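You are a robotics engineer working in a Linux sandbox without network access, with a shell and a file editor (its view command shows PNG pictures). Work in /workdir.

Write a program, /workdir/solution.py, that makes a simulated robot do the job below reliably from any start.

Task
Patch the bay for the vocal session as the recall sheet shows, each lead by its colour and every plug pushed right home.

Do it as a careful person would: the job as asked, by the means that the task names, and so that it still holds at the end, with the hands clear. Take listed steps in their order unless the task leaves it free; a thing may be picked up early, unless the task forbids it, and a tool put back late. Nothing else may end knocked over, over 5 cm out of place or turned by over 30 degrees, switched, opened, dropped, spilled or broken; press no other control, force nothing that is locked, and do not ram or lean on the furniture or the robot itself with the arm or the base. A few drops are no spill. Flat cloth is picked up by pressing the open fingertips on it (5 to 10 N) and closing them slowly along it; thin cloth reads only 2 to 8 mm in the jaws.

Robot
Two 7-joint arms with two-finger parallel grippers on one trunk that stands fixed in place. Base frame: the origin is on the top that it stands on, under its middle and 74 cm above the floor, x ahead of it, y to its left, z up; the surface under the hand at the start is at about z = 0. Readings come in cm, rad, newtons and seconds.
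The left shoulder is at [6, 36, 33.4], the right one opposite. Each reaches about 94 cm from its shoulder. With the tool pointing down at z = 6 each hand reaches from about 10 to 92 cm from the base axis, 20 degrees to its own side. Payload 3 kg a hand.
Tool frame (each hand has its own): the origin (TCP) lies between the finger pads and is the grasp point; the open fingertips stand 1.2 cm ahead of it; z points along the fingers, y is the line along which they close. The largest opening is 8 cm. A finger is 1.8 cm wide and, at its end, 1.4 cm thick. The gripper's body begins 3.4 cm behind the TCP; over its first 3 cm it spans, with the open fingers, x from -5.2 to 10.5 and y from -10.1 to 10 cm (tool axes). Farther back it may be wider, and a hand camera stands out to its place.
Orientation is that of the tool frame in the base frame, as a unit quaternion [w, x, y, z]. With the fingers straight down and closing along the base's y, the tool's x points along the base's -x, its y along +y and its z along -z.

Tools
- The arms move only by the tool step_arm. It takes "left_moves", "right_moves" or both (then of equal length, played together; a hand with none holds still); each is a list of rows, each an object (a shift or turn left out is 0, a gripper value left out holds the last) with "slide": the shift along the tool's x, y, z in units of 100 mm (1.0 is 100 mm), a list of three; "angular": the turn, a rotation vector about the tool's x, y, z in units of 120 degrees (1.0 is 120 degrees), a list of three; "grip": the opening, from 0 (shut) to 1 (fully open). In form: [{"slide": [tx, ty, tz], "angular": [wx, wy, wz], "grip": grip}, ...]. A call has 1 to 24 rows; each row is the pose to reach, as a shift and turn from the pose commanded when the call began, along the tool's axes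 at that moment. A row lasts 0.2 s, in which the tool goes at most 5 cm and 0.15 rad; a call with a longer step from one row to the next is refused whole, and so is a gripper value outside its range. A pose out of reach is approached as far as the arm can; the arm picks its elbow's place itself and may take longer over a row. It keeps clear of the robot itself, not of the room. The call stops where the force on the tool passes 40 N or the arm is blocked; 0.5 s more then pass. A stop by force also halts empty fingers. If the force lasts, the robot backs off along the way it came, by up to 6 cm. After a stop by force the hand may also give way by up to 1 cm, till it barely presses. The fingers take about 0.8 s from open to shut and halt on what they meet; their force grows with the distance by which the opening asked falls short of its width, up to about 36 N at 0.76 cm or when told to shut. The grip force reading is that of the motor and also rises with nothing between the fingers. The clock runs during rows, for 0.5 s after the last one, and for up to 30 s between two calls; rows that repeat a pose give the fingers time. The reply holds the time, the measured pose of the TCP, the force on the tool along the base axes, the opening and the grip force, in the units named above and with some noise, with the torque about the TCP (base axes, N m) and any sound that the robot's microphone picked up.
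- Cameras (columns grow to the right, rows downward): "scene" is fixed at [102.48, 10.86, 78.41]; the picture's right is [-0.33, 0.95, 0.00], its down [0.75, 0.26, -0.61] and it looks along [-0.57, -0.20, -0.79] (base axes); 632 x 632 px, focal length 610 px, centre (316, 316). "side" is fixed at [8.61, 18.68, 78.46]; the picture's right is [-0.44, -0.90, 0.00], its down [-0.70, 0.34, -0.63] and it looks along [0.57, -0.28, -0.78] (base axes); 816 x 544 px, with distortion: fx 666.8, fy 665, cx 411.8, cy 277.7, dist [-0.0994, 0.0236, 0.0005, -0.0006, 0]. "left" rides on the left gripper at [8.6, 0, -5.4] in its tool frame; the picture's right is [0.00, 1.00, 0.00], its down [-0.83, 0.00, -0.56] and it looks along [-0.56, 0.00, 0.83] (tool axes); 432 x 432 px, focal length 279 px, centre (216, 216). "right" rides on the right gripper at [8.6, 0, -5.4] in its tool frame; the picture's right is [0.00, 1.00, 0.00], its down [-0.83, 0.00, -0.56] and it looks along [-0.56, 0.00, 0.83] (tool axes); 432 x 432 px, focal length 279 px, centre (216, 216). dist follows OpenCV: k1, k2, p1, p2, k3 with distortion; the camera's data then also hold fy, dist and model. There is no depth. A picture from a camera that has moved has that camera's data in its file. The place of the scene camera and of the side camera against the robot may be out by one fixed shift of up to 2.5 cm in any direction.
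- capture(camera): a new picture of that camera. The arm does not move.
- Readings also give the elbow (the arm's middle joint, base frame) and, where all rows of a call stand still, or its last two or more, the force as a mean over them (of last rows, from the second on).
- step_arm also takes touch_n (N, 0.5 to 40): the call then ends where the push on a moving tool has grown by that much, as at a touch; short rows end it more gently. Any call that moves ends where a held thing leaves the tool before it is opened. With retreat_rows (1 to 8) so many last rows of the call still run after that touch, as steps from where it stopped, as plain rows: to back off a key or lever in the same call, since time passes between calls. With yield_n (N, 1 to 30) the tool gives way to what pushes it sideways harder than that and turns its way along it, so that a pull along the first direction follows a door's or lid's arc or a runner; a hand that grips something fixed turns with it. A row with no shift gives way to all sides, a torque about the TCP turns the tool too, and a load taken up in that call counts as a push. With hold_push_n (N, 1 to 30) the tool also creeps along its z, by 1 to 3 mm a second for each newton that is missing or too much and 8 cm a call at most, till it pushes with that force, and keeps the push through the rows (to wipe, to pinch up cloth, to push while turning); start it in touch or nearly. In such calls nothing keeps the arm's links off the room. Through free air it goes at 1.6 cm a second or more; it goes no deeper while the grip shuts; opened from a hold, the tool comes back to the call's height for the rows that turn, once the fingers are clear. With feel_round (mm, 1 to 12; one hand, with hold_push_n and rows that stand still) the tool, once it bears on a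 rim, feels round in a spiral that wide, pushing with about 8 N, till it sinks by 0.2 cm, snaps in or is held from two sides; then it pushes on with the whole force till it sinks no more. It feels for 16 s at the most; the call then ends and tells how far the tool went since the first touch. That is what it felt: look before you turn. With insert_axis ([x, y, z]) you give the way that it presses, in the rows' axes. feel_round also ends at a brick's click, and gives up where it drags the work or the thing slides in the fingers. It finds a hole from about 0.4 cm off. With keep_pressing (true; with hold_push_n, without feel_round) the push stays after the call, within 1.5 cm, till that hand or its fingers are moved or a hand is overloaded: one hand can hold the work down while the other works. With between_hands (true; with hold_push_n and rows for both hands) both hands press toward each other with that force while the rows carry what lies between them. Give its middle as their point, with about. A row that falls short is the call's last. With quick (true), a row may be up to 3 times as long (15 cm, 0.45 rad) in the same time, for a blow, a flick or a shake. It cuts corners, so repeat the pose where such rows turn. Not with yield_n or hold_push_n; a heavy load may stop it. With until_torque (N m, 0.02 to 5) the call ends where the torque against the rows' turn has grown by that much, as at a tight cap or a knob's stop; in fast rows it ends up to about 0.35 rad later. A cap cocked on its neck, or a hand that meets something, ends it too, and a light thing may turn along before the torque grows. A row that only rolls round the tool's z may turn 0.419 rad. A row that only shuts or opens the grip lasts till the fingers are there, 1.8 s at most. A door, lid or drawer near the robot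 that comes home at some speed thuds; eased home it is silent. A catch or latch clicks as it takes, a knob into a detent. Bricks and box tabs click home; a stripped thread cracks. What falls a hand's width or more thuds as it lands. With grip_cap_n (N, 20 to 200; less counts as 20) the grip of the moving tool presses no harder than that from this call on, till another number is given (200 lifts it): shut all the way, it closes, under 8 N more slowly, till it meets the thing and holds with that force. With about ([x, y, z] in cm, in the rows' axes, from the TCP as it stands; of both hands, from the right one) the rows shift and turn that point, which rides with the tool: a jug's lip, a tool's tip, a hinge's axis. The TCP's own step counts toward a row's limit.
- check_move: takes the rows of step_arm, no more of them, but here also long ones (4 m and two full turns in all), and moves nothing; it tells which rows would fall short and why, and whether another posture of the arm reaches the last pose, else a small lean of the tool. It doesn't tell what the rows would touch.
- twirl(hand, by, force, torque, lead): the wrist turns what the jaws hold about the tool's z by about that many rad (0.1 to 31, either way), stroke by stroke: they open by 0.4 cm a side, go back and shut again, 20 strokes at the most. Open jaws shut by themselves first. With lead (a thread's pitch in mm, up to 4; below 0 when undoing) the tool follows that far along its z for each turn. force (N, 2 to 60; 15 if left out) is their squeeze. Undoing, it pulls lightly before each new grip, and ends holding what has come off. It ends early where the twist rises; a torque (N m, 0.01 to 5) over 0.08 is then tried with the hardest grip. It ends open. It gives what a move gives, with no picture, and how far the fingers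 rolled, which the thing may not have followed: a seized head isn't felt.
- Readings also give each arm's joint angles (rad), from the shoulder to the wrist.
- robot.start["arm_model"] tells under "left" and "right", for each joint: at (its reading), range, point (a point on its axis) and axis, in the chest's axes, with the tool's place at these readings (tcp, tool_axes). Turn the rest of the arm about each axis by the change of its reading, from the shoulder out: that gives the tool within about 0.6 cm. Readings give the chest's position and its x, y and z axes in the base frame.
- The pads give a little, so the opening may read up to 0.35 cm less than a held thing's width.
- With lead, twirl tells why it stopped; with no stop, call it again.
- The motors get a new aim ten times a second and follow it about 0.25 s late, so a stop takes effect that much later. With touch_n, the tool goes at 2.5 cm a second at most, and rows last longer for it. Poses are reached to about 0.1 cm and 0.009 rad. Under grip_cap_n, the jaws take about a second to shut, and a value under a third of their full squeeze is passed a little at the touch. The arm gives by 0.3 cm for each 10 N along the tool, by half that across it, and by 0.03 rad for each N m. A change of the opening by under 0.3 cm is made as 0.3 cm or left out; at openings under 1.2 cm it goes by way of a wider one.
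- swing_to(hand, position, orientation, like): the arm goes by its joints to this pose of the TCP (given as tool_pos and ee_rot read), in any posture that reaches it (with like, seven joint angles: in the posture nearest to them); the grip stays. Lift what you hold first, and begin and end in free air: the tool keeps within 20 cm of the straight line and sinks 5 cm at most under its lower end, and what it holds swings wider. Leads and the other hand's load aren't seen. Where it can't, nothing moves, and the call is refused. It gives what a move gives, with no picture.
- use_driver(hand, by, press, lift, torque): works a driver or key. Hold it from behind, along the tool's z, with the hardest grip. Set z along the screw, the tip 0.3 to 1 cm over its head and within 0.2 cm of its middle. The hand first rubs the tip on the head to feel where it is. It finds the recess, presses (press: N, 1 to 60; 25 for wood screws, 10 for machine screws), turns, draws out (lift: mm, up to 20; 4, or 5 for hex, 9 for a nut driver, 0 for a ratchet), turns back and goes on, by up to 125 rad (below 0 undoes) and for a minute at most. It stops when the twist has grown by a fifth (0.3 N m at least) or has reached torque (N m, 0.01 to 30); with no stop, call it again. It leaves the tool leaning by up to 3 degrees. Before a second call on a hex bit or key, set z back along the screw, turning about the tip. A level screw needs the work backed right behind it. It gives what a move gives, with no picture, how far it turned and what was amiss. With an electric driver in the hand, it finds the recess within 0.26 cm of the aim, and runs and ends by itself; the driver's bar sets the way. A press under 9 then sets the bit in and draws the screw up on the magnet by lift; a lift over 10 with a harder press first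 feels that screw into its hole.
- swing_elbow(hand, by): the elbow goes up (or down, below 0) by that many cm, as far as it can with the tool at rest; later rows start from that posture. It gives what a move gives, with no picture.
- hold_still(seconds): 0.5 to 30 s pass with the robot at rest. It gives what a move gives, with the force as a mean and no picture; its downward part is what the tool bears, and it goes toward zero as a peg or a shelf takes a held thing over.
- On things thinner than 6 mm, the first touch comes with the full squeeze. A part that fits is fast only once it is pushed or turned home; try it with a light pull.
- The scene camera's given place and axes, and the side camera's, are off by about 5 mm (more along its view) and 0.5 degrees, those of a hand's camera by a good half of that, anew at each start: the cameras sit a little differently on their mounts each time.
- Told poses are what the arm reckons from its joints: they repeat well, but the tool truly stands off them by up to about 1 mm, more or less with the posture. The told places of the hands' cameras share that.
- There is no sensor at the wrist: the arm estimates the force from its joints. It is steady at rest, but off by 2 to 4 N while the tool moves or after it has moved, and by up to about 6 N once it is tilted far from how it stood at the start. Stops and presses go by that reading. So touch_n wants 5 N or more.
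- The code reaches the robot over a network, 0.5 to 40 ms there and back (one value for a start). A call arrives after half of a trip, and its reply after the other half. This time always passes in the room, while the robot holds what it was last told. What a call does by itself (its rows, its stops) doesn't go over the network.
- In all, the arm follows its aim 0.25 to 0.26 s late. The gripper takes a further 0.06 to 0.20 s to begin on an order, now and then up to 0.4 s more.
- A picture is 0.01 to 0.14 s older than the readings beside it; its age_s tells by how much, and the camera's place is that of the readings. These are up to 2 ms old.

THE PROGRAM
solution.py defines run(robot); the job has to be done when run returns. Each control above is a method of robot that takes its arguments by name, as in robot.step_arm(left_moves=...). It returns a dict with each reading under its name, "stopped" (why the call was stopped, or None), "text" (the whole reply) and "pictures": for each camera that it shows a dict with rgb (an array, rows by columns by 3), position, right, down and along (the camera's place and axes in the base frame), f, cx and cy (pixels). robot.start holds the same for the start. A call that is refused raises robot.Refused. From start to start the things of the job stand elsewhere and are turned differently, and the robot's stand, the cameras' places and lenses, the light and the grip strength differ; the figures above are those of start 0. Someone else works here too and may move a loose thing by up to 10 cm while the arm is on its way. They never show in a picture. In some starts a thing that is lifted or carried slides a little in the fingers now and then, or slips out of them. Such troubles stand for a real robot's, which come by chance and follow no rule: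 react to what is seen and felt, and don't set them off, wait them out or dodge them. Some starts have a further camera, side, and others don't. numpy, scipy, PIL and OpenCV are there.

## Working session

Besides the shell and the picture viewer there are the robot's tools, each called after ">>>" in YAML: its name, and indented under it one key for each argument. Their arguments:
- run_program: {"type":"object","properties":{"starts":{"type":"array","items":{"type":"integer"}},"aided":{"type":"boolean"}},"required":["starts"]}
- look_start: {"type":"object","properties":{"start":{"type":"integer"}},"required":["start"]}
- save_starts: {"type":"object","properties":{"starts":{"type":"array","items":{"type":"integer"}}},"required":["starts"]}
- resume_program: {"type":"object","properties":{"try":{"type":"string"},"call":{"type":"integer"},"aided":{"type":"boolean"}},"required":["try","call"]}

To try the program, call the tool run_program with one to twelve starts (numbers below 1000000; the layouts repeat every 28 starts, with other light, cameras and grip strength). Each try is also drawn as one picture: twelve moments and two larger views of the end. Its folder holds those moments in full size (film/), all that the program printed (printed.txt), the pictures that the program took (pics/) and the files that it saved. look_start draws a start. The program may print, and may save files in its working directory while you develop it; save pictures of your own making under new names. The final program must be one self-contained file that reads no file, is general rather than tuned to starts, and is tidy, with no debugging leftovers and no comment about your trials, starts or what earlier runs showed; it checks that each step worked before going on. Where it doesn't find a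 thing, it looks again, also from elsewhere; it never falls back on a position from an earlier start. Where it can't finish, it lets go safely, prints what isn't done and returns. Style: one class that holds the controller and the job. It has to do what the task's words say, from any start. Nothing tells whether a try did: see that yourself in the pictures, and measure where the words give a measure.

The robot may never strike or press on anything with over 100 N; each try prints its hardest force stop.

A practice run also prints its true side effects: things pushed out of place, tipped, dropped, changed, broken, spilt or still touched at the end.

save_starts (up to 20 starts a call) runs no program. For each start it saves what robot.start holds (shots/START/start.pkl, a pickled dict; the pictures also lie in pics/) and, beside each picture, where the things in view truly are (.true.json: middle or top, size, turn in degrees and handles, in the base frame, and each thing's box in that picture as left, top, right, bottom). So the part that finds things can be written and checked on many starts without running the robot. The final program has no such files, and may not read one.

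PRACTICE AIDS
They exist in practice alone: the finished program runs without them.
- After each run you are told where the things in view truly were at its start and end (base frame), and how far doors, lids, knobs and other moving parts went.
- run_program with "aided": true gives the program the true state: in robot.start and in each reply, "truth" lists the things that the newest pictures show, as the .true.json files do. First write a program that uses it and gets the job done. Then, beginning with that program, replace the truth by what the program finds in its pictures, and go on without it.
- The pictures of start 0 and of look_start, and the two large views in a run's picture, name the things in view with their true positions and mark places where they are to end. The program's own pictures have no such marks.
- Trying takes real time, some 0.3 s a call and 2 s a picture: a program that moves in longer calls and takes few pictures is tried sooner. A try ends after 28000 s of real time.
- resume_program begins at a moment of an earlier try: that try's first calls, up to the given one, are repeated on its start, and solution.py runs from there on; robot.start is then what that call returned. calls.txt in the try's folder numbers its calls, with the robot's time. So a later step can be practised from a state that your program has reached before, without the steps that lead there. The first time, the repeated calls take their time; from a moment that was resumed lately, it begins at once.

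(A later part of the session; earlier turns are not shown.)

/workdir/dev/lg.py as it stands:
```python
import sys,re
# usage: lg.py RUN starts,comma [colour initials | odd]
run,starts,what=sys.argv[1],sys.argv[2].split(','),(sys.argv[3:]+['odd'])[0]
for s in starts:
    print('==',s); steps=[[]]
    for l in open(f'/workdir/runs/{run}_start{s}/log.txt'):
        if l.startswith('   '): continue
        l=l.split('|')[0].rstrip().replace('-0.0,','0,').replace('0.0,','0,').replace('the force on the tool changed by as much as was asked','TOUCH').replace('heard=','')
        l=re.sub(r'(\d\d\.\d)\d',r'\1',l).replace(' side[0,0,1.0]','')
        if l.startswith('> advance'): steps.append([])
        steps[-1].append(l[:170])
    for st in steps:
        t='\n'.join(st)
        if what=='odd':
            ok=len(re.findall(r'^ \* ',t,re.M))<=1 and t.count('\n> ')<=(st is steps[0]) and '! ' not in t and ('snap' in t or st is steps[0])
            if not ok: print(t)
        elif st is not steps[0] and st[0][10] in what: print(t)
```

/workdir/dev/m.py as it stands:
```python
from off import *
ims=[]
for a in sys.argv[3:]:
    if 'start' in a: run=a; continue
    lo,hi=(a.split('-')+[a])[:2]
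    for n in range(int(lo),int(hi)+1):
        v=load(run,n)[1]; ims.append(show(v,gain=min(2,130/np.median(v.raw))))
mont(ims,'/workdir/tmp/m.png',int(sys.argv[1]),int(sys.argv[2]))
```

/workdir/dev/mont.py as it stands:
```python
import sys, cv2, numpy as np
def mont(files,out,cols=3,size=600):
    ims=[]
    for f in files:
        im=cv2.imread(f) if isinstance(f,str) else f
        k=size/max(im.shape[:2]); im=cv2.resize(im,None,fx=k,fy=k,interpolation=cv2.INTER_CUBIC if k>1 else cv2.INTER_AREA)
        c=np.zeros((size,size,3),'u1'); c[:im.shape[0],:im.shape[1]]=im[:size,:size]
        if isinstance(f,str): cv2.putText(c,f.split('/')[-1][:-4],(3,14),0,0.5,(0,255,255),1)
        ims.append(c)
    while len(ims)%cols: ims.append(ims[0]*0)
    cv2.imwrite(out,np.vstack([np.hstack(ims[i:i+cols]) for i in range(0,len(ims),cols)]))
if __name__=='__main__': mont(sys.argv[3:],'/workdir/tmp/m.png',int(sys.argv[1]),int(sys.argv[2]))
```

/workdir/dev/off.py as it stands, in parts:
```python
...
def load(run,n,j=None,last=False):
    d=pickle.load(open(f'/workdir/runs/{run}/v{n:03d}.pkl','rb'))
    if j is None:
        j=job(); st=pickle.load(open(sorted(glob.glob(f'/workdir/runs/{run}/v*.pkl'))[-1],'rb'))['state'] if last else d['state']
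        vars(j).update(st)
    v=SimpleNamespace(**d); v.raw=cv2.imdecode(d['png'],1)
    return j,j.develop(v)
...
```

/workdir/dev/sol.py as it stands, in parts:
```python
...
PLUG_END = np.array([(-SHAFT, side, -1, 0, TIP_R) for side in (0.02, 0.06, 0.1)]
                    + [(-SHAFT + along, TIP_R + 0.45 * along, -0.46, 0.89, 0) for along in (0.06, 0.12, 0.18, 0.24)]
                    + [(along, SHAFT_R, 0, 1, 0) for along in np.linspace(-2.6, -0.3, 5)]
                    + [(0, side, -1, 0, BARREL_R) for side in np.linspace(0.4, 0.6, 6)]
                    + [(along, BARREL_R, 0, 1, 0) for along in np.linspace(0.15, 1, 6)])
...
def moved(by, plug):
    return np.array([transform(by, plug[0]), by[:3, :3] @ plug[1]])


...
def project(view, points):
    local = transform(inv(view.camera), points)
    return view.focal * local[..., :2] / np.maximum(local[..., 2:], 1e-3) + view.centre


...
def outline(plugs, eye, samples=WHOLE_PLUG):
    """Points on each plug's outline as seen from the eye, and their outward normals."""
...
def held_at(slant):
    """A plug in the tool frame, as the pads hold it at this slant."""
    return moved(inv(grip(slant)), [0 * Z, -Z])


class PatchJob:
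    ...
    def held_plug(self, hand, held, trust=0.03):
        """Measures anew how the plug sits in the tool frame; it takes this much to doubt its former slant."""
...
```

```bash
cd /workdir/dev; cat src/30_plugs.py
```

```text
    # ---------------------------------------------------------------- seeing plugs

    @staticmethod
    def likeness(plugs, view, margin=0.16):
        """How well each plug's outline fits the view's colour map, compared this far in and outside."""
        points, normals = outline(plugs, view.camera[:3, 3])
        inner, outer = (sample(view.map, project(view, points + way * normals)) for way in (-margin, margin))
        return (inner - outer)[:, ~METAL].mean(axis=1) - 0.25 * inner[:, METAL].mean(axis=1)

    @staticmethod
    def edginess(plugs, view):
        """How much of each plug's outline lies on edges of any colour."""
        points, normals = outline(plugs, view.camera[:3, 3])
        margin = max(0.07, 1.2 / pixels_per_cm(view, plugs[0, 0]))
        inner, outer = (sample(view.shades, project(view, points + way * normals)) for way in (-margin, margin))
        in_picture = np.minimum(inner, outer).min(axis=2) > 2
        return (np.tanh(norm(inner - outer, axis=2) / 0.6) * in_picture).mean(axis=1)

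    def fit(self, plugs, views, edges=0.5):
        """How well each plug fits the views; the edges count by this share, the colour by the rest."""
        return np.mean([edges * self.edginess(plugs, view) + (1 - edges) * self.likeness(plugs, view)
                        for view in views], axis=0)

    @staticmethod
    def mark(view, colour, place):
        """Gives a view its map of this colour, for plugs near this place."""
        view.map = colour_map(view, colour, pixels_per_cm(view, place)) * view.clear
        return view

    @staticmethod
    def varied(plug, values, up, pivot=BARREL / 2):
        """The plug shifted (sideways, up, along) and tilted (sideways, up) about a point of its barrel."""
        up, side, along = frame(plug[0], plug[1], up)[:3, :3].T
        axis = unit(along + values[:, 3:5] @ [side, up])
        centre = plug[0] + pivot * along + values[:, :3] @ [side, up, along]
        return np.stack([centre - pivot * axis, axis], axis=1)

    def refine(self, plug, views, edges):
        """The best fitting plug near this one, and its fit; with just one view it keeps its height."""
        free, up = (1, X + Y + 1e-3 * Z) if len(views) > 1 else (0, Z)
        values, _ = self.climb(lambda values: self.fit(self.varied(plug, values, up), views, edges),
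                               np.zeros(5), [0.2, 0.2 * free, 0.3, 0.12, 0.12 * free], count=150)
        plugs = self.varied(plug, values[None], up)
        return plugs[0], self.fit(plugs, views)[0]

    def search(self, colour, views, centre, extent, height=0):
        """Loose plugs of a colour round a place, flat on the table or anyhow up to a height."""
        scales = [pixels_per_cm(self.mark(view, colour, centre), centre) for view in views]
        steps = np.arange(-extent, extent, 0.3)
        places = lattice(centre[0] + steps, centre[1] + steps, BARREL_R + np.arange(0, height + 0.1, 0.35))
        blob = np.min([sample(blur(view.map, 0.4 * scale) - 0.6 * blur(view.map, 1.3 * scale), project(view, places))
                       for view, scale in zip(views, scales)], axis=0)
        places = places[np.argsort(-blob)[:(blob > 0.25).sum()]]
        places = places[self.vacant(places, views)]
        places = places[np.sort(np.unique(np.round(places / 0.7), axis=0, return_index=True)[1])[:400]]
        turns = np.arange(130) * 2.4 if height else np.radians(np.arange(0, 360, 12))
        rise = np.linspace(-0.3, 1, 130) if height else 0 * turns
        axes = np.column_stack([np.sqrt(1 - rise ** 2) * np.cos(turns), np.sqrt(1 - rise ** 2) * np.sin(turns), rise])
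        rough = []
        for place in places:
            plugs = np.stack([place - BARREL / 2 * axes, axes], axis=1)
            fits = np.mean([self.likeness(plugs, view, 0.3) for view in views], axis=0)
            fits *= plugs[:, 0, 2] - SHAFT * rise > -1
            rough.append((plugs[fits.argmax()], fits.max()))
        found = []
        for plug, _ in self.distinct(rough, 0.25)[:6]:
            for start in (plug, np.array([plug[0] + BARREL * plug[1], -plug[1]])):
                plug, fit = self.refine(start, views, 0.2)
                if self.room_gap(plug[0] - SHAFT * plug[1]) > -0.6 and self.room_gap(middle(plug)) > 0.3:
                    found.append((plug, fit))
        return self.distinct(found, 0.3)

    def vacant(self, places, views):
        """Which places could hold a loose plug's barrel and are in sight of all the views."""
        free = np.ones(len(places), bool)
        for view, share in itertools.product(views, np.linspace(0, 0.4, 9)):
            free &= self.room_gap(places + share * (view.camera[:3, 3] - places)) > 0
        for socket in self.proud:
            free &= norm(places - middle(self.seated_plug(socket)) - 0.7 * Z, axis=1) > 2
        return free

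    @staticmethod
    def distinct(found, least):
        """The plugs that fit at least this well, best first and each only once."""
        kept = []
        for plug, fit in sorted(found, key=lambda item: -item[1]):
            if fit > least and all(norm(middle(plug) - middle(other)) > 1.2 for other, _ in kept):
                kept.append((plug, fit))
        return kept

    def survey(self, colours):
        """Looks over the table from above and notes where the plugs of these colours lie."""
        found = {colour: [] for colour in colours}
        for place in ((0, 14), (19, 12), (-19, 12), (8, 26), (-12, 26), (24, -2), (-24, -2), (33, 16)):
            centre = transform(self.bay, np.array([*place, -BAY_HEIGHT]))
            missing = [colour for colour in colours if len(self.distinct(found[colour], LIKELY)) < self.out(colour)]
            heading = self.random.uniform(0, 60)
            for view in self.views_of(centre, [(heading, 80, 32), (90, 60, 34)], 1 if missing else 0):
                for colour in missing:
                    found[colour] += self.search(colour, [view], centre, 22)
        for colour in colours:
            self.loose[colour] = [plug for plug, _ in self.distinct(found[colour], DOUBTFUL)[:self.out(colour)]]

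    def find(self, colour, centre, extent, height):
        """Notes where a lead's loose plugs are, from pictures of a place from several sides."""
        views, found, target = [], [], centre
        for side in ((35, 42, 20), (-30, 42, 20), (5, 65, 20), (85, 55, 22), (-80, 55, 22), (140, 65, 26),
                     (-140, 65, 26), (0, 80, 32)):
            for view in self.views_of(target, [side], 1):
                for earlier in views[-2:]:
                    found += self.search(colour, [earlier, view], centre, extent, height)
                views.append(view)
                found = self.distinct([self.refine(plug, self.best_views(plug, views), 0.75)
                                       for plug, _ in self.distinct(found, 0.4)[:5]], 0.35)
            fits = [fit for _, fit in found[:self.out(colour)] if fit > DOUBTFUL]
            if min(fits, default=0) > SURE or len(views) > 2 and min(fits, default=1) > LIKELY or len(views) == 5:
                break
            target = middle(found[0][0]) if fits else centre
        self.loose[colour] = [self.settled(plug) for plug, _ in self.distinct(found, LIKELY)[:self.out(colour)]]
        return self.loose[colour]

    def best_views(self, plug, views):
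        return sorted(views, key=lambda view: self.fit(plug[None], [view])[0])[-3:]

    @staticmethod
    def settled(plug):
        """A plug that seems to lie on the table, laid exactly on it."""
        if abs(plug[1, 2]) > 0.2 or middle(plug)[2] > BARREL_R + 0.25:
            return plug
        return np.array([[*plug[0, :2], BARREL_R], unit(plug[1] * [1, 1, 0])])

    def confirm(self, colour, hand, plug, side):
        """The plug as seen from just before the grasp, coming from this side."""
        def score(values):
            return self.fit(self.varied(plug, values, side), [view], 0.5 if HUES[colour] else 1)

        view = self.look(hand)
        view.map = colour_map(view, colour, pixels_per_cm(view, plug[0]))
        grid = lattice(np.arange(-0.8, 0.81, 0.08), [0], np.arange(-1, 1.1, 0.1), [-0.1, 0, 0.1], [0])
        values, fit = self.climb(score, grid[score(grid).argmax()], [0.06, 0, 0.1, 0.05, 0])
        if fit < 0.45:
            raise RuntimeError("the plug is no longer where it was seen")
        values[2] *= ramp(abs(unit(plug[0] - view.camera[:3, 3]) @ plug[1]), 0.95, 0.7)  # unsure if seen end on
        return self.varied(plug, values[None], side)[0]

    def held_plug(self, hand, held, trust=0.03):
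        """Measures anew how the plug sits in the tool frame; it takes this much to doubt its former slant."""
        def score(values):
            points, normals = outline(self.varied(expected, values, side, 2.2), view.camera[:3, 3], PLUG_END)
            inner, outer = (sample(view.shades, project(view, points + way * normals)) for way in (-0.04, 0.04))
            doubt = np.log1p((values / [0.08, 0.1, 0.3, 0.02, 0.06]) ** 2) @ [0.03, 0.05 + trust, 0.03, 0.03, trust]
            return np.log1p(norm(inner - outer, axis=2) / 0.15).mean(axis=1) - doubt

        view = self.look(hand)
        self.check_hold(hand)
        expected, side = moved(view.tool, held), view.tool[:3, :3] @ (X - Z)
        grid = lattice([0], np.arange(-0.3, 0.31, 0.15), np.arange(-1.2, 1.2, 0.04), [0], np.arange(-0.48, 0.5, 0.04))
        values, _ = self.climb(score, grid[score(grid).argmax()], [0.04, 0.08, 0.04, 0.012, 0.04])
        return moved(inv(view.tool), self.varied(expected, values[None], side, 2.2)[0])

    def seated_plug(self, socket, hand=None):
        return np.array([self.socket_place(socket, hand) + self.proud.get(socket, 0) * Z, Z])

    def seating(self, colour, socket, view):
        """How far a picture shows the plug to stand out of its socket, and how surely."""
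        place = self.socket_place(socket, view.name)
        self.mark(view, colour, place)
        values = lattice([-0.1, 0, 0.1], [0], np.arange(-0.4, SHAFT - 0.4, 0.04), [0], [0])
        plugs = self.varied(np.array([place, Z]), values, view.camera[:3, 3] - place)
        fits = self.likeness(plugs, view, 0.08) + self.likeness(plugs, view, 0.2)
        return values[fits.argmax(), 2], fits.max() / 2

    def seen_empty(self, socket, view):
        """Whether a picture shows the socket's dark hole amid its bright nut."""
        ring = np.array([self.direction(heading) for heading in range(0, 360, 30)])
        mouth = self.socket_place(socket, view.name) - NUT * Z
        value = blur(view.raw.min(axis=2), 0.6) * view.clear + 10
        hole, nut = (sample(value, project(view, mouth + radius * ring)) for radius in (0.1, 0.5))
        return nut.min() > 1.8 * hole.mean()

    def inspect(self):
        """Checks the plugs from several sides; one that snapped home is so unless it is seen not to be."""
        colours = {socket: colour for colour in self.patch for socket in self.patch[colour]}
        heights, empty = {socket: [] for socket in colours}, set()
        for side in ((20, 30, 24), (-20, 35, 24), (60, 35, 27), (0, 55, 25), (-100, 50, 27), (180, 70, 28),
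                     (120, 45, 29)):
            unsure = [self.socket_place(socket) for socket in set(self.proud) - empty
                      if len(heights[socket]) < 2 or np.median(heights[socket]) > HOME]
            if unsure:
                for view in self.views_of(np.mean(unsure, axis=0) + Z, [side], 1):
                    for socket, colour in colours.items():
                        height, fit = self.seating(colour, socket, view)
                        if self.seen_empty(socket, view):
                            empty.add(socket)
                        elif fit > 0.5:
                            heights[socket].append(height)
        for socket, seen in heights.items():
            home = self.proud.get(socket) == 0
            if len(seen) >= 2 + (socket in empty):
                if not home or min(seen) > HOME:
                    self.proud[socket] = max(np.median(seen), HOME)
            elif socket in empty or not (home or seen):
                self.proud.pop(socket, None)
        self.jammed &= set(self.proud)
```

```bash
cd /workdir/dev; cat src/10_motion.py; cat ed.py; cat build.sh
```

```text
    # ---------------------------------------------------------------- kinematics

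    def arm_model(self, hand):
        model = self.robot.start["arm_model"][hand]
        chest = pose(self.readings["chest position"], np.transpose(self.readings["chest axes"]))
        low, high = np.transpose(model["range"])
        return SimpleNamespace(at=np.array(model["at"]), low=low, high=high,
                               points=transform(chest, np.array(model["point"])),
                               axes=unit(np.array(model["axis"]) @ chest[:3, :3].T),
                               tool=chest @ pose(model["tcp"], np.transpose(model["tool_axes"])))

    def forward(self, hand, angles):
        """Tool poses, joint places and joint axes for rows of joint angles."""
        arm = self.arms[hand]
        link = np.tile(np.eye(4), (len(angles), 1, 1))
        step = link.copy()
        places, axes = [], []
        for point, axis, change in zip(arm.points, arm.axes, (angles - arm.at).T):
            places.append(link[:, :3, :3] @ point + link[:, :3, 3])
            axes.append(link[:, :3, :3] @ axis)
            step[:, :3, :3] = Rotation.from_rotvec(change[:, None] * axis).as_matrix()
            step[:, :3, 3] = point - step[:, :3, :3] @ point
            link = link @ step
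        return link @ arm.tool, np.stack(places, axis=1), np.stack(axes, axis=1)

    def postures(self, hand, tools, seeds=None):
        """Joint angles for each tool pose and how awkward they are (inf: out of reach)."""
        arm = self.arms[hand]
        centre, half = (arm.low + arm.high) / 2, (arm.high - arm.low) / 2
        angles = np.zeros((len(tools), 7)) + (arm.at if seeds is None else seeds)
        for k in range(45):
            now, places, axes = self.forward(hand, angles)
            error = np.hstack([(tools - now)[:, :3, 3] / 30, rotation_vector(tools @ inv(now))])
            jacobian = np.concatenate([np.cross(axes, now[:, None, :3, 3] - places) / 30, axes], axis=2)
            used = (angles - centre) / half
            ease = -0.1 * (used + 6 * used ** 5) * (10 <= k < 37)
            wanted = error - np.einsum("nj,nji->ni", ease, jacobian)
            gram = jacobian.transpose(0, 2, 1) @ jacobian + 2e-3 * np.eye(6)
            change = ease + (jacobian @ np.linalg.solve(gram, wanted[..., None]))[..., 0]
            angles += change / np.maximum(abs(change).max(axis=1, keepdims=True) / 0.5, 1)
            if seeds is None and k < 10:
                angles[:, :6] = np.clip(angles, arm.low, arm.high)[:, :6]
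                angles[:, 6] = (angles[:, 6] - centre[6] + np.pi) % (2 * np.pi) + centre[6] - np.pi
            else:
                angles = np.clip(angles, arm.low, arm.high)
        margin = (half - abs(angles - centre)).min(axis=1)
        length = norm(arm.points[3] - arm.points[0]) + norm(arm.points[5] - arm.points[3])
        slack = length - norm(places[:, 5] - places[:, 0], axis=1)
        gap = self.arm_gap(hand, places)
        cost = 3 * (ramp(margin, 0.7, 0) ** 2 + ramp(slack, 7, 0) ** 2 + ramp(gap, 5, 0) ** 2)
        usable = (norm(error, axis=1) < 3e-3) & (margin > 0.08) & (slack > 1.2) & (gap > 0.5)
        return angles, np.where(usable, cost, np.inf)

    # ---------------------------------------------------------------- clearances

    def room_gap(self, points, bay_box=BAY_BOX):
        """Distance of points from the table, the bay, the sheet and the rest of the room."""
        gaps = [points[..., 2]] + [box_gap(points, box) for box in ROOM_BOXES]
        for place, box in ((self.bay, bay_box), (self.sheet, SHEET_BOX)):
            if place is not None:
                gaps.append(box_gap(transform(inv(place), points), box))
        return np.min(gaps, axis=0)

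    def hand_gap(self, tools, opening, bay_box=BAY_BOX):
        points = np.concatenate([box_points(box, 3) for box in hand_boxes(opening)])
        return self.room_gap(transform(tools, points), bay_box).min(axis=1)

    def arm_gap(self, hand, places):
        """Clearance of an arm's links from the room and from where the other arm parks."""
        ends = places[:, [2, 3, 5, 6]]
        links = np.concatenate([ends[:, :-1] + t * np.diff(ends, axis=1) for t in np.linspace(0, 1, 6)], axis=1)
        other = box_gap(links * [1, -1 if hand == "left" else 1, 1], PARK_BOX)
        return np.minimum(self.room_gap(links), other).min(axis=1) - 7

    def crowding(self, tools, opening, own):
        """How much the hand at each pose presses on plugs other than its own, and on their cables."""
        plugs = [self.seated_plug(socket) for socket in self.proud] + sum(self.loose.values(), [])
        along, radius, weight = PLUG_BALLS
        cost = np.zeros(len(tools))
        for plug in plugs:
            if norm(middle(plug) - middle(own)) > 1.2:
                balls = transform(inv(tools), plug[0] + along[:, None] * plug[1])
                gaps = np.min([box_gap(balls, box) for box in hand_boxes(opening)], axis=0) - radius
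                cost += ramp(gaps, 0.5, -0.5) ** 2 @ weight
        return cost

    # ---------------------------------------------------------------- motion

    def call(self, control, **arguments):
        """Uses a control of the robot and tells why it stopped early, if it did."""
        try:
            reply = getattr(self.robot, control)(**arguments)
        except self.robot.Refused as refusal:
            raise LookupError(f"{control} was refused: {refusal}") from None
        self.readings.update(reply)
        self.sounds += str(reply.get("heard") or "")
        return reply["stopped"]

    def tool(self, hand):
        w, x, y, z = self.readings[hand + "_ee_rot"]
        return pose(self.readings[hand + "_tool_pos"], Rotation.from_quat([x, y, z, w]).as_matrix())

    def joints(self, hand):
        return np.array(self.readings[hand + "_joint angles"])

    def opening(self, hand):
        return self.readings[hand + "_gripper_width"]

    def move(self, hand, *goals, opening=None, pace=3.5, **options):
        """Moves the tool straight through the goals and tells why it stopped early, if it did."""
        path, last = [], self.aim[hand]
        for goal in goals:
            change = inv(last) @ goal
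            spin = rotation_vector(change)
            steps = 1 + int(max(norm(change[:3, 3]) / pace, norm(spin) / min(pace / 12, 0.14)))
            path += [last @ pose(t * change[:3, 3], Rotation.from_rotvec(t * spin).as_matrix())
                     for t in np.arange(1, steps + 1) / steps]
            last = goal
        self.parked.discard(hand)
        for first in range(0, len(path), 24):
            part = np.array(path[first:first + 24])
            rows = [{"slide": (change[:3, 3] / 10).tolist(),
                     "angular": (np.degrees(rotation_vector(change)) / 120).tolist(),
                     **({} if opening is None else {"grip": opening / 8})}
                    for change in inv(self.aim[hand]) @ part]
            stopped = self.call("step_arm", **{hand + "_moves": rows}, **options)
            if not stopped and norm((self.tool(hand) - part[-1])[:3, 3]) > 2:
                stopped = FELL_SHORT
            self.aim[hand] = self.tool(hand) if stopped or "hold_push_n" in options else part[-1]
            if stopped:
                return stopped
        return None

    def move_freely(self, hand, *goals, **options):
        stopped = self.move(hand, *goals, **options)
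        if stopped:
            raise RuntimeError(stopped)

    def shifted(self, hand, by):
        return pose(by) @ self.aim[hand]

    def set_fingers(self, hand, opening):
        self.move(hand, self.aim[hand], opening=opening)

    def way_gaps(self, hand, start, end):
        """Clearances along the way from one posture to another, the cables' arches included."""
        tools, places, _ = self.forward(hand, np.linspace(start, end, 16))
        hand_gap = self.hand_gap(tools, 8, CABLE_BOX if self.proud else BAY_BOX)
        return np.minimum(np.minimum(hand_gap, self.arm_gap(hand, places) + 2), 4)

    def route(self, hand, goal):
        """The postures to swing through so as to reach the goal posture through free air."""
        def free(first, last):
            gaps = self.way_gaps(hand, first, last)
            return (gaps > np.linspace(gaps[0], gaps[-1], len(gaps)) - 1).all()

        start = self.joints(hand)
        if free(start, goal):
            return [goal]
        seeds = start + np.clip(self.random.uniform(-0.3, 1.3, (160, 1)), 0, 1) * (goal - start)
        shifts = self.random.uniform([-15, -5, 0], [10, 20, 30], (len(seeds), 3))
        tools = np.array([pose(by) for by in shifts]) @ self.forward(hand, seeds)[0]
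        vias, costs = self.postures(hand, tools, seeds)
        costs += abs(vias - start).sum(axis=1) + abs(vias - goal).sum(axis=1)
        costs[self.hand_gap(tools, 8, CABLE_BOX) < 3] = np.inf
        firsts, lasts = [], []
        for via in vias[np.argsort(costs)[:np.isfinite(costs).sum()]]:
            reached, leads_on = free(start, via), free(via, goal)
            if reached and leads_on:
                return [via, goal]
            firsts += [via] * int(reached)
            lasts += [via] * int(leads_on)
        for first, last in itertools.product(firsts[:20], lasts[:20]):
            if free(first, last):
                return [first, last, goal]
        raise LookupError("no free way for the arm")

    def swing(self, hand, postures, splits=2):
        """Goes by the joints from posture to posture; a leg that is refused is split in two."""
        for angles in postures:
            tool = self.forward(hand, angles[None])[0][0]
            x, y, z, w = Rotation.from_matrix(tool[:3, :3]).as_quat().tolist()
            try:
                stopped = self.call("swing_to", hand=hand, position=tool[:3, 3].tolist(),
                                    orientation=[w, x, y, z], like=angles.tolist())
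            except LookupError:
                if not splits:
                    raise
                self.swing(hand, [(self.joints(hand) + angles) / 2, angles], splits - 1)
                continue
            self.parked.discard(hand)
            self.aim[hand] = self.tool(hand) if stopped else frame(tool[:3, 3], tool[:3, 2], tool[:3, 0])
            if stopped:
                raise RuntimeError(stopped)

    def park(self, hand):
        """Takes the hand out of the way, high in front of its own shoulder."""
        if hand not in self.parked:
            tool = frame(PARK_PLACE * [1, 1 if hand == "left" else -1, 1], -Z, -X)
            self.swing(hand, self.route(hand, self.postures(hand, tool[None])[0][0]))
            self.parked.add(hand)

    def travel(self, hand, goal):
        """Takes an empty hand to a posture, with the other hand out of the way."""
        self.park(HANDS[hand == "left"])
        self.swing(hand, self.route(hand, goal))

    def glide(self, hand, goal):
        """Takes a loaded hand to a posture, with the tool's place close to a straight line."""
        seeds = np.linspace(self.joints(hand), goal, 7)
        tools = self.forward(hand, seeds)[0]
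        line = np.linspace(tools[0, :3, 3], tools[-1, :3, 3], len(tools))
        bulge = norm(tools[:, :3, 3] - line, axis=1).max()
        tools[:, :3, 3] = line
        angles, cost = self.postures(hand, tools, seeds)
        stops = [2, 4] if bulge > 6 else [3] if bulge > 2 else []
        self.swing(hand, [angles[stop] for stop in stops if np.isfinite(cost[stop])] + [goal])

H='src/00_head.py'; M='src/10_motion.py'; L='src/20_look.py'; P='src/30_plugs.py'; N='src/40_plan.py'; D='src/50_hands.py'; T='src/90_tail.py'
import re
def sub(f,a,b):
    s=open(f).read(); assert s.count(a)==1,(f,a,s.count(a)); open(f,'w').write(s.replace(a,b))
def method(f,name,new):
    """replace a method (without its decorator) by new text"""
    s=open(f).read(); m=re.search(r'^    def %s\(.*?(?=^    def |^    @|^    # ---|^\S|\Z)'%name,s,re.S|re.M); assert m,(f,name)
    open(f,'w').write(s[:m.start()]+(new.strip('\n')+'\n\n' if new.strip() else '')+s[m.end():])
cd /workdir/dev; cat src/*.py > sol.py
if [ "$1" = final ]; then cp sol.py ../solution.py; else cat sol.py dbg.py $@ > ../solution.py; fi
python3 -m py_compile ../solution.py
```

```bash
cd /workdir/dev; python3 m.py 4 400 026_start23 63-70; python3 lg.py 026 23 w | grep -v look_at | head -60
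```

```text
== 23
> advance white #322 v57
< find ([[66.1,-6.34,0.69],[0.19,0.98,0.0]],[[70.0,-7.13,0.69],[0.18,0.98,0.0]]) TRUE
< reach G(l s44 c8/0 at[66.1,-6.3,0.7]) (1, 5)
< held v61 p44(0.99,0.00,2.25) -> p46(1.09,-0.03,2.20) TRUE
< held v62 p46(1.09,-0.03,2.20) -> p45(1.03,-0.02,2.22) TRUE
< carry S(h0 c2)
 * #353 st l (47.3,-18.0,8.48) F3 w1.24 sank (0.01,0.05,-0.73)
 * #355 st l (47.3,-18.0,7.34) F5 w1.24 sank (-0.04,-0.05,-1.15) snap
> advance white #357 v63
< find ([[43.3,-13.5,2.62],[-0.32,-0.46,0.83]]) TRUE
< reach G(r s44 c5/0 at[43.3,-13.6,2.6] side[-0.2,0.9,0.4]) (0, 7)
< held v66 p44(0.97,0.00,2.21) -> p51(1.87,-0.01,2.77) TRUE
< held v67 p51(1.87,-0.01,2.77) -> p51(2.70,-0.06,3.44) TRUE
< held v68 p51(2.70,-0.06,3.44) -> p55(2.90,-0.10,3.41) TRUE
< held v69 p55(2.90,-0.10,3.41) -> p53(2.96,-0.10,3.52) TRUE
< carry S(h90 c4)
 * #392 st r (39.7,-23.1,9.79) F10 w1.28  (-0.33,-0.15,-0.22)
 * #393 st r (40.0,-22.8,9.83) F16 w1.28
 * #394 st r (39.7,-22.7,9.65) F10 w1.28  (-0.36,0.09,-0.21)
!  insert failed: no plug is in the fingers
> recover  #397 v70
 * #401 sw r (73.9,3.62,41.9) F2 w2.00  thud
< inspect v73 2:0.00 3:0.00 4:0.00 5:0.00 A:0.00 B:0.00 C:0.00 F:0.00 G:0.00 TRUE off:
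> advance white #414 v74
< find ([[38.0,-15.6,0.73],[-0.63,-0.74,0.22]]) TRUE
< choose_relay G(r s70 c22/0 at[38.0,-15.7,0.7] side[0.1,0.2,1.0]) [[-0.94,-0.34,-0.0],[38.0,-6.01,0.7]]
> relay white #423 v77
< reach G(r s70 c22/0 at[38.0,-15.7,0.7] side[0.1,0.2,1.0])
!  confirm failed: the plug is no longer where it was seen
> recover  #429 v78
< inspect v82 2:0.00 3:0.00 4:0.00 5:0.00 A:0.00 B:0.00 C:0.00 F:0.00 G:0.00 TRUE off:
> advance white #450 v83
< find ([[37.9,-15.6,0.79],[-0.63,-0.75,0.19]]) TRUE
< choose_relay G(l s70 c21/0 at[38.0,-15.7,0.8] side[0.1,0.1,1.0]) [[-0.94,-0.34,-0.0],[41.0,-6.02,0.7]]
> relay white #460 v86
< reach G(l s70 c21/0 at[38.0,-15.7,0.8] side[0.1,0.1,1.0])
!  confirm failed: the plug is no longer where it was seen
> recover  #468 v87
< inspect v91 2:0.00 3:0.00 4:0.00 5:0.00 A:0.00 B:0.00 C:0.00 F:0.00 G:0.00 TRUE off:
> advance white #489 v92
< find ([[38.0,-15.6,0.78],[-0.63,-0.75,0.19]]) TRUE
> replug white #499 v95
< reach G(l s44 c11/4 at[47.4,-18.9,5.2] side[0.1,1.0,0.0]) (1, 5)
 * #508 st l (47.4,-18.1,11.5) F2 w1.28  pop
< held v95 p44(0.97,-0.00,2.21) -> p44(0.99,-0.01,2.26) TRUE
< held v96 p44(0.99,-0.01,2.26) -> p44(0.99,-0.00,2.27) TRUE
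< carry S(h0 c2)
 * #520 st l (47.3,-18.1,8.54) F3 w1.28 sank (-0.02,-0.01,-0.73)
 * #522 st l (47.3,-18.0,7.38) F2 w1.28 sank (-0.01,0.02,-1.15) snap
< inspect v101 2:0.00 3:0.00 4:0.00 5:0.00 A:0.00 B:0.00 C:0.00 F:0.00 G:0.00 TRUE off:
> advance white #542 v102
< find ([[45.1,-14.5,0.71],[-0.93,0.32,0.19]]) TRUE
< choose_relay None None
> replug white #549 v104
< reach G(l s44 c7/4 at[47.4,-18.9,5.2] side[0.1,1.0,0.0]) (1, 5)
 * #558 st l (47.3,-18.1,11.4) F3 w1.24  pop
< held v104 p44(0.96,-0.00,2.22) -> p47(1.11,-0.01,2.21) TRUE
< held v105 p47(1.11,-0.01,2.21) -> p44(0.99,-0.01,2.25) TRUE
< carry S(h0 c2)
```

View /workdir/tmp/m.png

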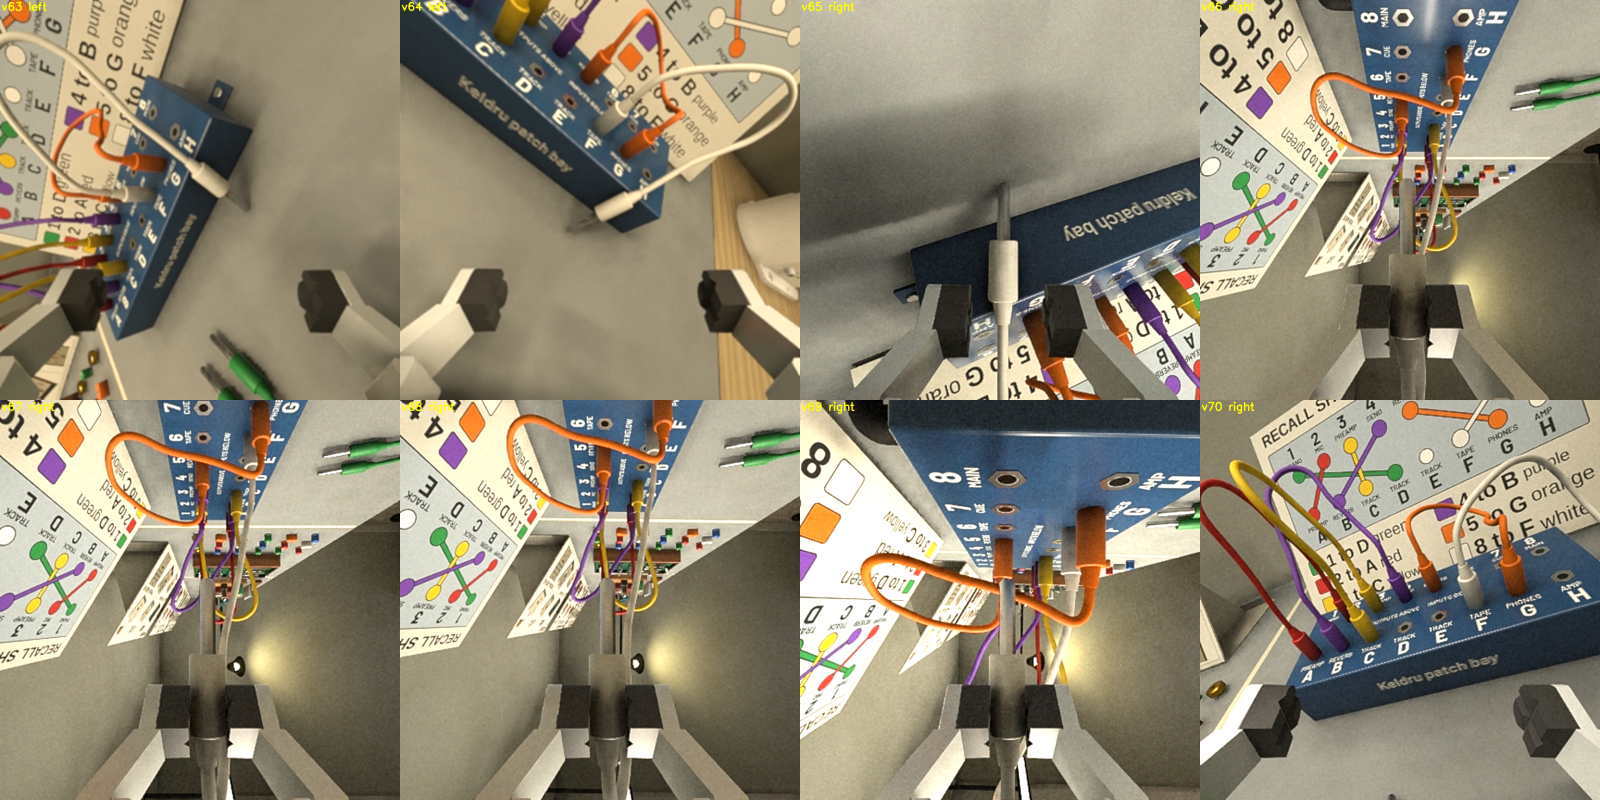

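```bash
cd /workdir/dev; cat hf3.py; cat dbg.py | head -120
```

```text
from hf import *
byn={(x['run'],x['n']):x for x in data}
S=[x for x in data if x['second'] and (x['run'],x['n']-1) in byn]
S=[x for x in S if x['t']['tilt']>=4]+[x for x in S if x['t']['tilt']<4][::3]
for x0 in S:
  for x in (x0,byn[x0['run'],x0['n']-1]):
    if 'v' not in x:
        d=pickle.load(open(f"/workdir/runs/{x['run']}/v{x['n']:03d}.pkl",'rb')); vars(j).update(d['state']); x['v']=load(x['run'],x['n'],j)[1]
def ev2(name,tab,w2,**k):
    E=[]
    for x in S:
        a=byn[x['run'],x['n']-1]; p,_=est(a,tab,**k); h=moved(inv(a['v'].tool),p)
        p,_=est(dict(x,before=h),tab,wt=w2); v=x['v']; f=unit(v.tool[:3,0]*[1,1,0])
        true=f@x['t']['centre']+3.4*np.sin(np.radians(x['t']['tilt'])); tip=lambda p:f@(p[0]-3*p[1])
        E.append((x['t']['tilt'],true-tip(moved(v.tool,x['after'])),true-tip(moved(v.tool,h)),true-tip(p)))
    E=np.array(E); big=E[:,0]>=4; z=E[:,0]<=1
    print(name,'zero: mean',E[z,1:].mean(0),'sd',E[z,1:].std(0),'n>.4',(abs(E[z,1:])>.4).sum(0),z.sum(),'big',' '.join('%d:%.1f/%.1f/%.1f'%tuple(e) for e in E[big]),flush=True)




for w in (.06,.1,.15): ev2(str(w),table(T=.18),(.03,.15,.05,.03,w))


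# ======================= development harness
import pickle, time, traceback, builtins
np.set_printoptions(precision=2, suppress=True, linewidth=200)
_log = open("log.txt", "w", buffering=1)
def log(*a): builtins.print(*a, file=_log)
class Proxy:
    def __init__(s, r): s.r = r; s.start = r.start; s.Refused = r.Refused; s.n = 0; s.truth = None
    def __getattr__(s, name):
        def f(**kw):
            try: o = getattr(s.r, name)(**kw)
            except s.Refused as e:
                log('   REFUSED', name, e); raise
            s.n += 1; s.truth = o.get('truth')
            h = kw.get('hand') or ('left' if 'left_moves' in kw else 'right' if 'right_moves' in kw else None)
            if 'feel_round' in kw: log('   raw', o['stopped'])
            if h:
                st = (o['stopped'] or '').split(';')[0].split('): ')[-1].replace('it sank and bears again, or is held from two sides', 'sank').replace('the force on the tool passed its limit', 'FORCE').split('(')[0][:70]
                extra = ' '.join(fmt(v) if 'went' in k else f'{k}={v}' for k, v in o.items() if 'sound' in k or 'heard' in k or 'went' in k)
                loud = st or extra or norm(o[h + '_contact_force']) > 9
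                log((' * ' if loud else '   ') + '#%d' % s.n, name[:2], h[0], fmt(o[h + '_tool_pos']), 'F%.0f' % norm(o[h + '_contact_force']), 'w%.2f' % o[h + '_gripper_width'],
                    st, extra, '| t%.0f' % o['time_s'], np.round(o[h + '_joint angles'], 1).tolist())
            return o
        return f
def fmt(v):
    if isinstance(v, np.ndarray): return str(np.round(v[:3, 2:].T if v.shape == (4, 4) else v, 2).tolist()).replace(' ', '') if v.size <= 16 else 'arr'
    if isinstance(v, SimpleNamespace):
        if hasattr(v, 'raw'): return 'v%d' % v.n
        if hasattr(v, 'hold'): return 'G(%s s%.0f c%.0f/%.0f at%s side%s)' % (v.hand[0], np.degrees(np.arccos(v.hold[2, 2])), v.cost, v.crowding, fmt(v.plug[0].round(1)), fmt(v.side.round(1)))
        return 'S(h%.0f c%.0f%s)' % (v.heading, getattr(v, 'cost', 0), ' staged' * bool(v.staged))
    if isinstance(v, (list, tuple)): return '(' + ','.join(fmt(x) for x in v) + ')'
    if isinstance(v, dict): return '{' + ' '.join(f'{fmt(k)}:{fmt(x)}' for k, x in v.items()) + '}'
    if isinstance(v, (float, np.floating)): return '%.2f' % v
    return str(v)
def state(j): return {k: getattr(j, k) for k in ('arms', 'grey', 'correction', 'mount', 'bay', 'bay_for', 'sheet', 'patch', 'proud', 'loose', 'parked', 'aim')}
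def true_plugs(j, colour):
    return ' '.join('%.1f,%.1f,%.1f/%d' % (*t['centre'], t.get('tilt')) for t in j.robot.truth or [] if t['name'] == f'{colour} jack plug')
def held_str(h): return 'p%.0f(%.2f,%.2f,%.2f)' % (np.degrees(np.arctan2(-h[1][0], -h[1][2])), *h[0])
def trace(name, before=False):
    if not hasattr(PatchJob, name): return
    static = isinstance(PatchJob.__dict__[name], staticmethod); g = getattr(PatchJob, name)
    def f(self, *a, **k):
        c = next((x for x in a if isinstance(x, str) and x in HUES), None)
        if name == 'advance': self.colour = c
        if name == 'held_plug': c = self.colour
        if name == 'reach': log('< reach', fmt(a[1]), getattr(a[1], 'socket', ''))
        if before:
            log('>', name, c or '', '#%d' % self.robot.n, 'v%d' % (self.nv + 1))
            pickle.dump(state(self), open('s%03d.pkl' % self.robot.n, 'wb'))
        try: r = g(*a, **k) if static else g(self, *a, **k)
        except Exception as e:
            if not hasattr(e, 'told'): log('! ', name, 'failed:', str(e)[:110] if type(e) in (RuntimeError, LookupError) else traceback.format_exc())
            e.told = 1; raise
        T = 'TRUE ' + true_plugs(self, c) if c and self.robot.truth else ''
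        if name == 'held_plug': log('< held v%d' % self.nv, held_str(a[1]), '->', held_str(r), T)
        elif name == 'confirm': log(('< ' if abs(r - a[2]).max() > 0.25 else '   ') + 'confirm v%d' % self.nv, 'moved', fmt(r - a[2]))
        elif name == 'inspect': log('< inspect v%d' % self.nv, ' '.join('%s:%.2f' % ('12345678ABCDEFGH'[8 * s[0] + s[1]], p) for s, p in sorted(self.proud.items())), 'TRUE off:', ' '.join('%s%.1f' % (t['name'][0], t['centre'][2] - 5.4) for t in self.robot.truth or [] if 'plug' in t['name'] and t['centre'][2] > 2 and t['centre'][2] != 5.4))
        elif name in ('search', 'seating', 'choose_seat', 'choose_grasp'): log('  ', name, fmt(a), '->', fmt(r))
        elif name == 'choose_relay': log('< choose_relay', fmt(r), r and fmt(r.spot))
        elif name == 'carry': log('< carry', fmt(r[1]))
        elif r is not None and name != 'reach': log('<', name, fmt(r), T if name == 'find' else '')
        return r
    setattr(PatchJob, name, f)
_as_view = PatchJob.as_view
def as_view(self, name, picture):
    v = _as_view(self, name, picture); v.n = self.nv = getattr(self, 'nv', -1) + 1
    d = {k: x for k, x in vars(v).items() if k not in ('raw', 'rgb', 'clear', 'shades', 'map')}
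    d['png'] = cv2.imencode('.png', v.raw)[1]; d['truth'] = self.robot.truth; d['state'] = state(self)
    pickle.dump(d, open('v%03d.pkl' % v.n, 'wb')); log('   view v%d' % v.n, name)
    return v
PatchJob.as_view = as_view
_adjust = PatchJob.adjust
def adjust(self, hand, seen):
    _adjust(self, hand, seen); c = self.correction[hand]
    log('calib', hand, [len(s[1]) for s in seen], c[:3, 3], np.degrees(rotation_vector(c)), 'bay', self.bay[:3, 3], np.degrees(rotation_vector(self.bay))[2].round(2), 'grey', self.grey[hand])
PatchJob.adjust = adjust
for n in ('spot_bay', 'sheet_pose', 'search', 'held_plug', 'seating', 'confirm', 'choose_grasp', 'choose_seat', 'choose_relay', 'choose_with_room', 'carry', 'find', 'inspect', 'insert', 'release', 'reach'): trace(n)
for n in ('advance', 'recover', 'relay', 'survey', 'reseat', 'replug', 'make_room', 'unhook'): trace(n, True)
_look_at = PatchJob.look_at
def look_at(self, *a, **k):
    try: return _look_at(self, *a, **k)
    except (RuntimeError, LookupError) as e:
        log('!  look_at', fmt(a), e); raise
PatchJob.look_at = look_at
def run(robot):
    t = time.time(); j = PatchJob(Proxy(robot))
    try: j.work()
    except Exception: log(traceback.format_exc())
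    log('END', fmt(j.proud), '%.0fs' % (time.time() - t))
def resumed(robot, path):
    j = PatchJob.__new__(PatchJob); j.robot = Proxy(robot); j.nv = -1
    j.__dict__.update(pickle.load(open('/workdir/runs/' + path, 'rb')))
    j.readings = dict(robot.start); j.random = np.random.default_rng(0); j.aim = {h: j.tool(h) for h in HANDS}
    j.jammed = set(); j.detours = Counter(); j.sounds = ''; j.setbacks = dict.fromkeys(HUES, 0)
    return j
```

```bash
cd /workdir/dev; cat hf.py; cat off.py; sed -n 1,60p src/20_look.py
```

```text
from off import *
data=pickle.load(open('/workdir/tmp/held.pkl','rb'))
rng=np.random.default_rng(0)
sel=[x for x in data if x['t']['tilt']>=5]+[x for x in data if x['t']['tilt']<5][::4]
j=job()
for x in sel:
    d=pickle.load(open(f"/workdir/runs/{x['run']}/v{x['n']:03d}.pkl",'rb')); vars(j).update(d['state']); x['v']=load(x['run'],x['n'],j)[1]
def table(T=0.16,C=0.3,w=(.12,.18,.2,.25,.25),L=3.0):
    G=[[(-L,s,-1,0,T) for s in (0.03,0.1)],
       [(-L+C*t,T+(SHAFT_R-T)*t,-.46,.89,0) for t in (.25,.5,.75)],
       [(t,SHAFT_R,0,1,0) for t in np.linspace(-2.6,-.3,8)],
       [(0,s,-1,0,BARREL_R) for s in (.42,.5,.58)],
       [(t,BARREL_R,0,1,0) for t in np.linspace(.15,1.0,6)]]
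    r=np.array([(*row,wk/len(g)/2) for g,wk in zip(G,w) for row in g])
    return np.vstack([r,r*[1,-1,1,-1,1,1]]).T
def edges(plugs,view,tab,sat,m):
    al,si,na,ns,rim,w=tab; eye=view.camera[:3,3]
    sh,ax=plugs[:,None,0],plugs[:,None,1]
    spine=sh+al[:,None]*ax; across=unit(np.cross(ax,sh-eye))
    sl=np.sign(((spine-eye)*ax).sum(-1,keepdims=True))
    pts=spine+si[:,None]*across+sl*np.sqrt(np.maximum(rim**2-si**2,0))[:,None]*np.cross(across,ax)
    nr=na[:,None]*ax+ns[:,None]*across
    a,b=(sample(view.shades,project(view,pts+k*nr)) for k in (-m,m))
    return np.log1p(norm(a-b,axis=2)/sat)@w
def est(x,tab,sat=.15,m=.04,sc=(0.08,0.1,0.3,0.02,0.06),wt=(.03,.08,.03,.03,.03)):
    view=x['v']; e=moved(view.tool,x['before']); side=view.tool[:3,:3]@(X-Z)
    e=np.array([e[0]+0.8*e[1],e[1]])
    def P(v):
        p=j.varied(e,v,side); p[:,0]-=0.8*p[:,1]; return p
    score=lambda v: edges(P(v),view,tab,sat,m)-np.log1p((v/sc)**2)@wt
    grid=lattice([0],np.arange(-.3,.31,.15),np.arange(-1.2,1.2,.04),[0],np.arange(-.5,.51,.04))
    v,s=j.climb(score,grid[score(grid).argmax()],[.04,.08,.04,.012,.04])
    return P(v[None])[0],s
def ev(name,tab,**k):
    E=[]
    for x in sel:
        p,s=est(x,tab,**k); E.append((x['t']['tilt'],np.degrees(np.arccos(p[1,2])),np.degrees(np.arcsin(p[1]@unit(x['v'].tool[:3,0]*[1,1,0]))),s))
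    E=np.array(E); big=E[:,0]>=5; er=E[:,1]-E[:,0]
    print(name,'big: med %.1f mad %.1f n>5: %d/%d'%(np.median(er[big]),np.median(abs(er[big])),(abs(er[big])>5).sum(),big.sum()),'| zero: bias %.1f mad %.1f n>4 %d n>7 %d/%d'%(np.median(E[E[:,0]<=1,2]),np.median(abs(er[~big])),(abs(er[~big])>4).sum(),(abs(er[~big])>7).sum(),(~big).sum()),flush=True)
    return E
if __name__=='__main__':
    t=time.time(); E=ev('base',table()); print(time.time()-t)
    print(' '.join('%d:%.0f'%(a,c) for a,b,c,s in E))
import pickle, glob, time, sys
from sol import *
from mont import mont
np.set_printoptions(precision=2, suppress=True, linewidth=200)
def job(start=0):
    o=pickle.load(open(f'/workdir/shots/{start%28}/start.pkl','rb'))
    return PatchJob(SimpleNamespace(start=o,Refused=KeyError))
def load(run,n,j=None,last=False):
    d=pickle.load(open(f'/workdir/runs/{run}/v{n:03d}.pkl','rb'))
    if j is None:
        j=job(); st=pickle.load(open(sorted(glob.glob(f'/workdir/runs/{run}/v*.pkl'))[-1],'rb'))['state'] if last else d['state']
        vars(j).update(st)
    v=SimpleNamespace(**d); v.raw=cv2.imdecode(d['png'],1)
    return j,j.develop(v)
def show(v,plugs=(),k=2,gain=None,img=None):
    im=v.raw[:,:,::-1] if img is None else cv2.cvtColor((np.clip(img,0,1)*255).astype('u1'),cv2.COLOR_GRAY2BGR)
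    im=cv2.resize(im,None,fx=k,fy=k,interpolation=cv2.INTER_CUBIC)
    if gain: im=cv2.convertScaleAbs(im,alpha=gain)
    for p in plugs:
        for uv in project(v,outline(np.array(p)[None],v.camera[:3,3])[0][0]): cv2.circle(im,tuple(int(x) for x in (uv+.5)*k),1,(255,0,255),-1)
    cv2.putText(im,'v%d %s'%(v.n,v.name),(3,22),0,.8,(0,255,255),2)
    return im
def truth(v,colour):
    return [t for t in v.truth or [] if t['name']==colour+' jack plug']
if __name__=='__main__':
    run=sys.argv[1]; ims=[]
    for a in sys.argv[4:]:
        lo,hi=(a.split('-')+[a])[:2]
        for n in range(int(lo),int(hi)+1):
            v=load(run,n)[1]; ims.append(show(v,gain=min(1.6,150/np.median(v.raw))))
    mont(ims,'/workdir/tmp/m.png',int(sys.argv[2]),int(sys.argv[3]))
    # ---------------------------------------------------------------- looking

    def as_view(self, name, picture):
        raw, focal = np.asarray(picture["rgb"]), np.array([picture["f"], picture.get("fy", picture["f"])])
        centre = np.array([picture["cx"], picture["cy"]]) - 0.5
        if "dist" in picture:
            matrix = np.array([[focal[0], 0, centre[0]], [0, focal[1], centre[1]], [0, 0, 1]])
            raw = cv2.undistort(raw, matrix, np.array(picture["dist"]))
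        view = SimpleNamespace(name=name, raw=raw, focal=focal, centre=centre, told=camera_pose(picture))
        if name in HANDS:
            view.tool = pose(self.tool(name)[:3, 3], (view.told @ inv(self.mount[name]))[:3, :3])
            view.told, view.opening = view.tool @ self.mount[name], self.opening(name)
        return self.develop(view)

    def develop(self, view):
        """Applies the camera's calibration and white balance, and masks the fingers out."""
        view.camera = view.told @ self.correction[view.name]
        view.rgb = (view.raw / self.grey[view.name]).astype(np.float32)
        view.shades = np.log(blur(view.raw, 0.8) + 10)
        view.clear = np.ones(view.raw.shape[:2], np.float32)
        if view.name in HANDS:
            for box in hand_boxes(view.opening)[:6]:
                corners = project(view, transform(view.tool, lattice(*box.T)))
                cv2.fillConvexPoly(view.clear, cv2.convexHull(corners.astype(np.int32)), 0)
        return view

    def look(self, camera):
        self.call("hold_still", seconds=0.5)
        self.call("capture", camera=camera)
        return self.as_view(camera, self.readings["pictures"][camera])

    def direction(self, heading, elevation=0):
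        return (self.bay @ turn(Z, heading) @ turn(X, elevation))[:3, 1]

    def heading(self, direction):
        x, y, _ = (direction @ self.bay[:3, :3]).T
        return np.degrees(np.arctan2(-x, y))

    def look_at(self, target, heading, elevation, distance, hands=HANDS, rolls=range(0, 360, 30)):
        """A picture of the target from about this side; roll 0 has the fingers below the camera."""
        cameras, costs = [], []
        for aside, higher, farther, roll in itertools.product((0, -20, 20), (0, 15), (0, 6), rolls):
            away = self.direction(heading + aside, elevation + higher)
            camera = frame(target + (distance + farther) * away, -away, self.direction(heading + aside + 90))
            cameras.append(camera @ turn(Z, roll))
            costs.append(abs(aside) / 8 + higher / 5 + farther / 2)
        options = []
        for hand in hands:
            tools = np.array(cameras) @ inv(self.mount[hand])
            clear = self.hand_gap(tools, 8, CABLE_BOX if self.proud else BAY_BOX) > 2.5
            if clear.any():
                angles, cost = self.postures(hand, tools[clear])
                cost += np.array(costs)[clear] + 0.6 * norm(angles - self.joints(hand), axis=1)
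                options.append((cost.min() + 3 * (hand in self.parked), hand, angles[cost.argmin()]))
        cost, hand, angles = min(options, key=lambda option: option[0], default=(np.inf, None, None))
        if not np.isfinite(cost):
            raise LookupError("no hand can look from there")
        self.travel(hand, angles)
        if self.opening(hand) < 7:
            self.set_fingers(hand, 8)
```

```bash
cd /workdir/dev; cat > q1.py <<'E'
from off import *
j,_=load('026_start23',66)
h=held_at(44); ims=[]
for n in (66,67,68,69):
    v=load('026_start23',n,j)[1]
    k=4; im=cv2.resize(v.raw[:,:,::-1],None,fx=k,fy=k,interpolation=cv2.INTER_CUBIC)
    j.look=lambda hand:v; j.check_hold=lambda hand:None
    r=j.held_plug('right',h)
    for p,c in ((held_at(44),(255,0,255)),(r,(0,255,0))):
        for uv in project(v,outline(moved(v.tool,p)[None],v.camera[:3,3],PLUG_END)[0][0]): cv2.circle(im,tuple(int(x) for x in (uv+.5)*k),2,c,-1)
    ims.append(im[100*k:380*k,166*k:266*k]); h=r
cv2.imwrite('/workdir/tmp/m.png',np.hstack(ims))
E
python3 q1.py
```

```text
(no output)
```

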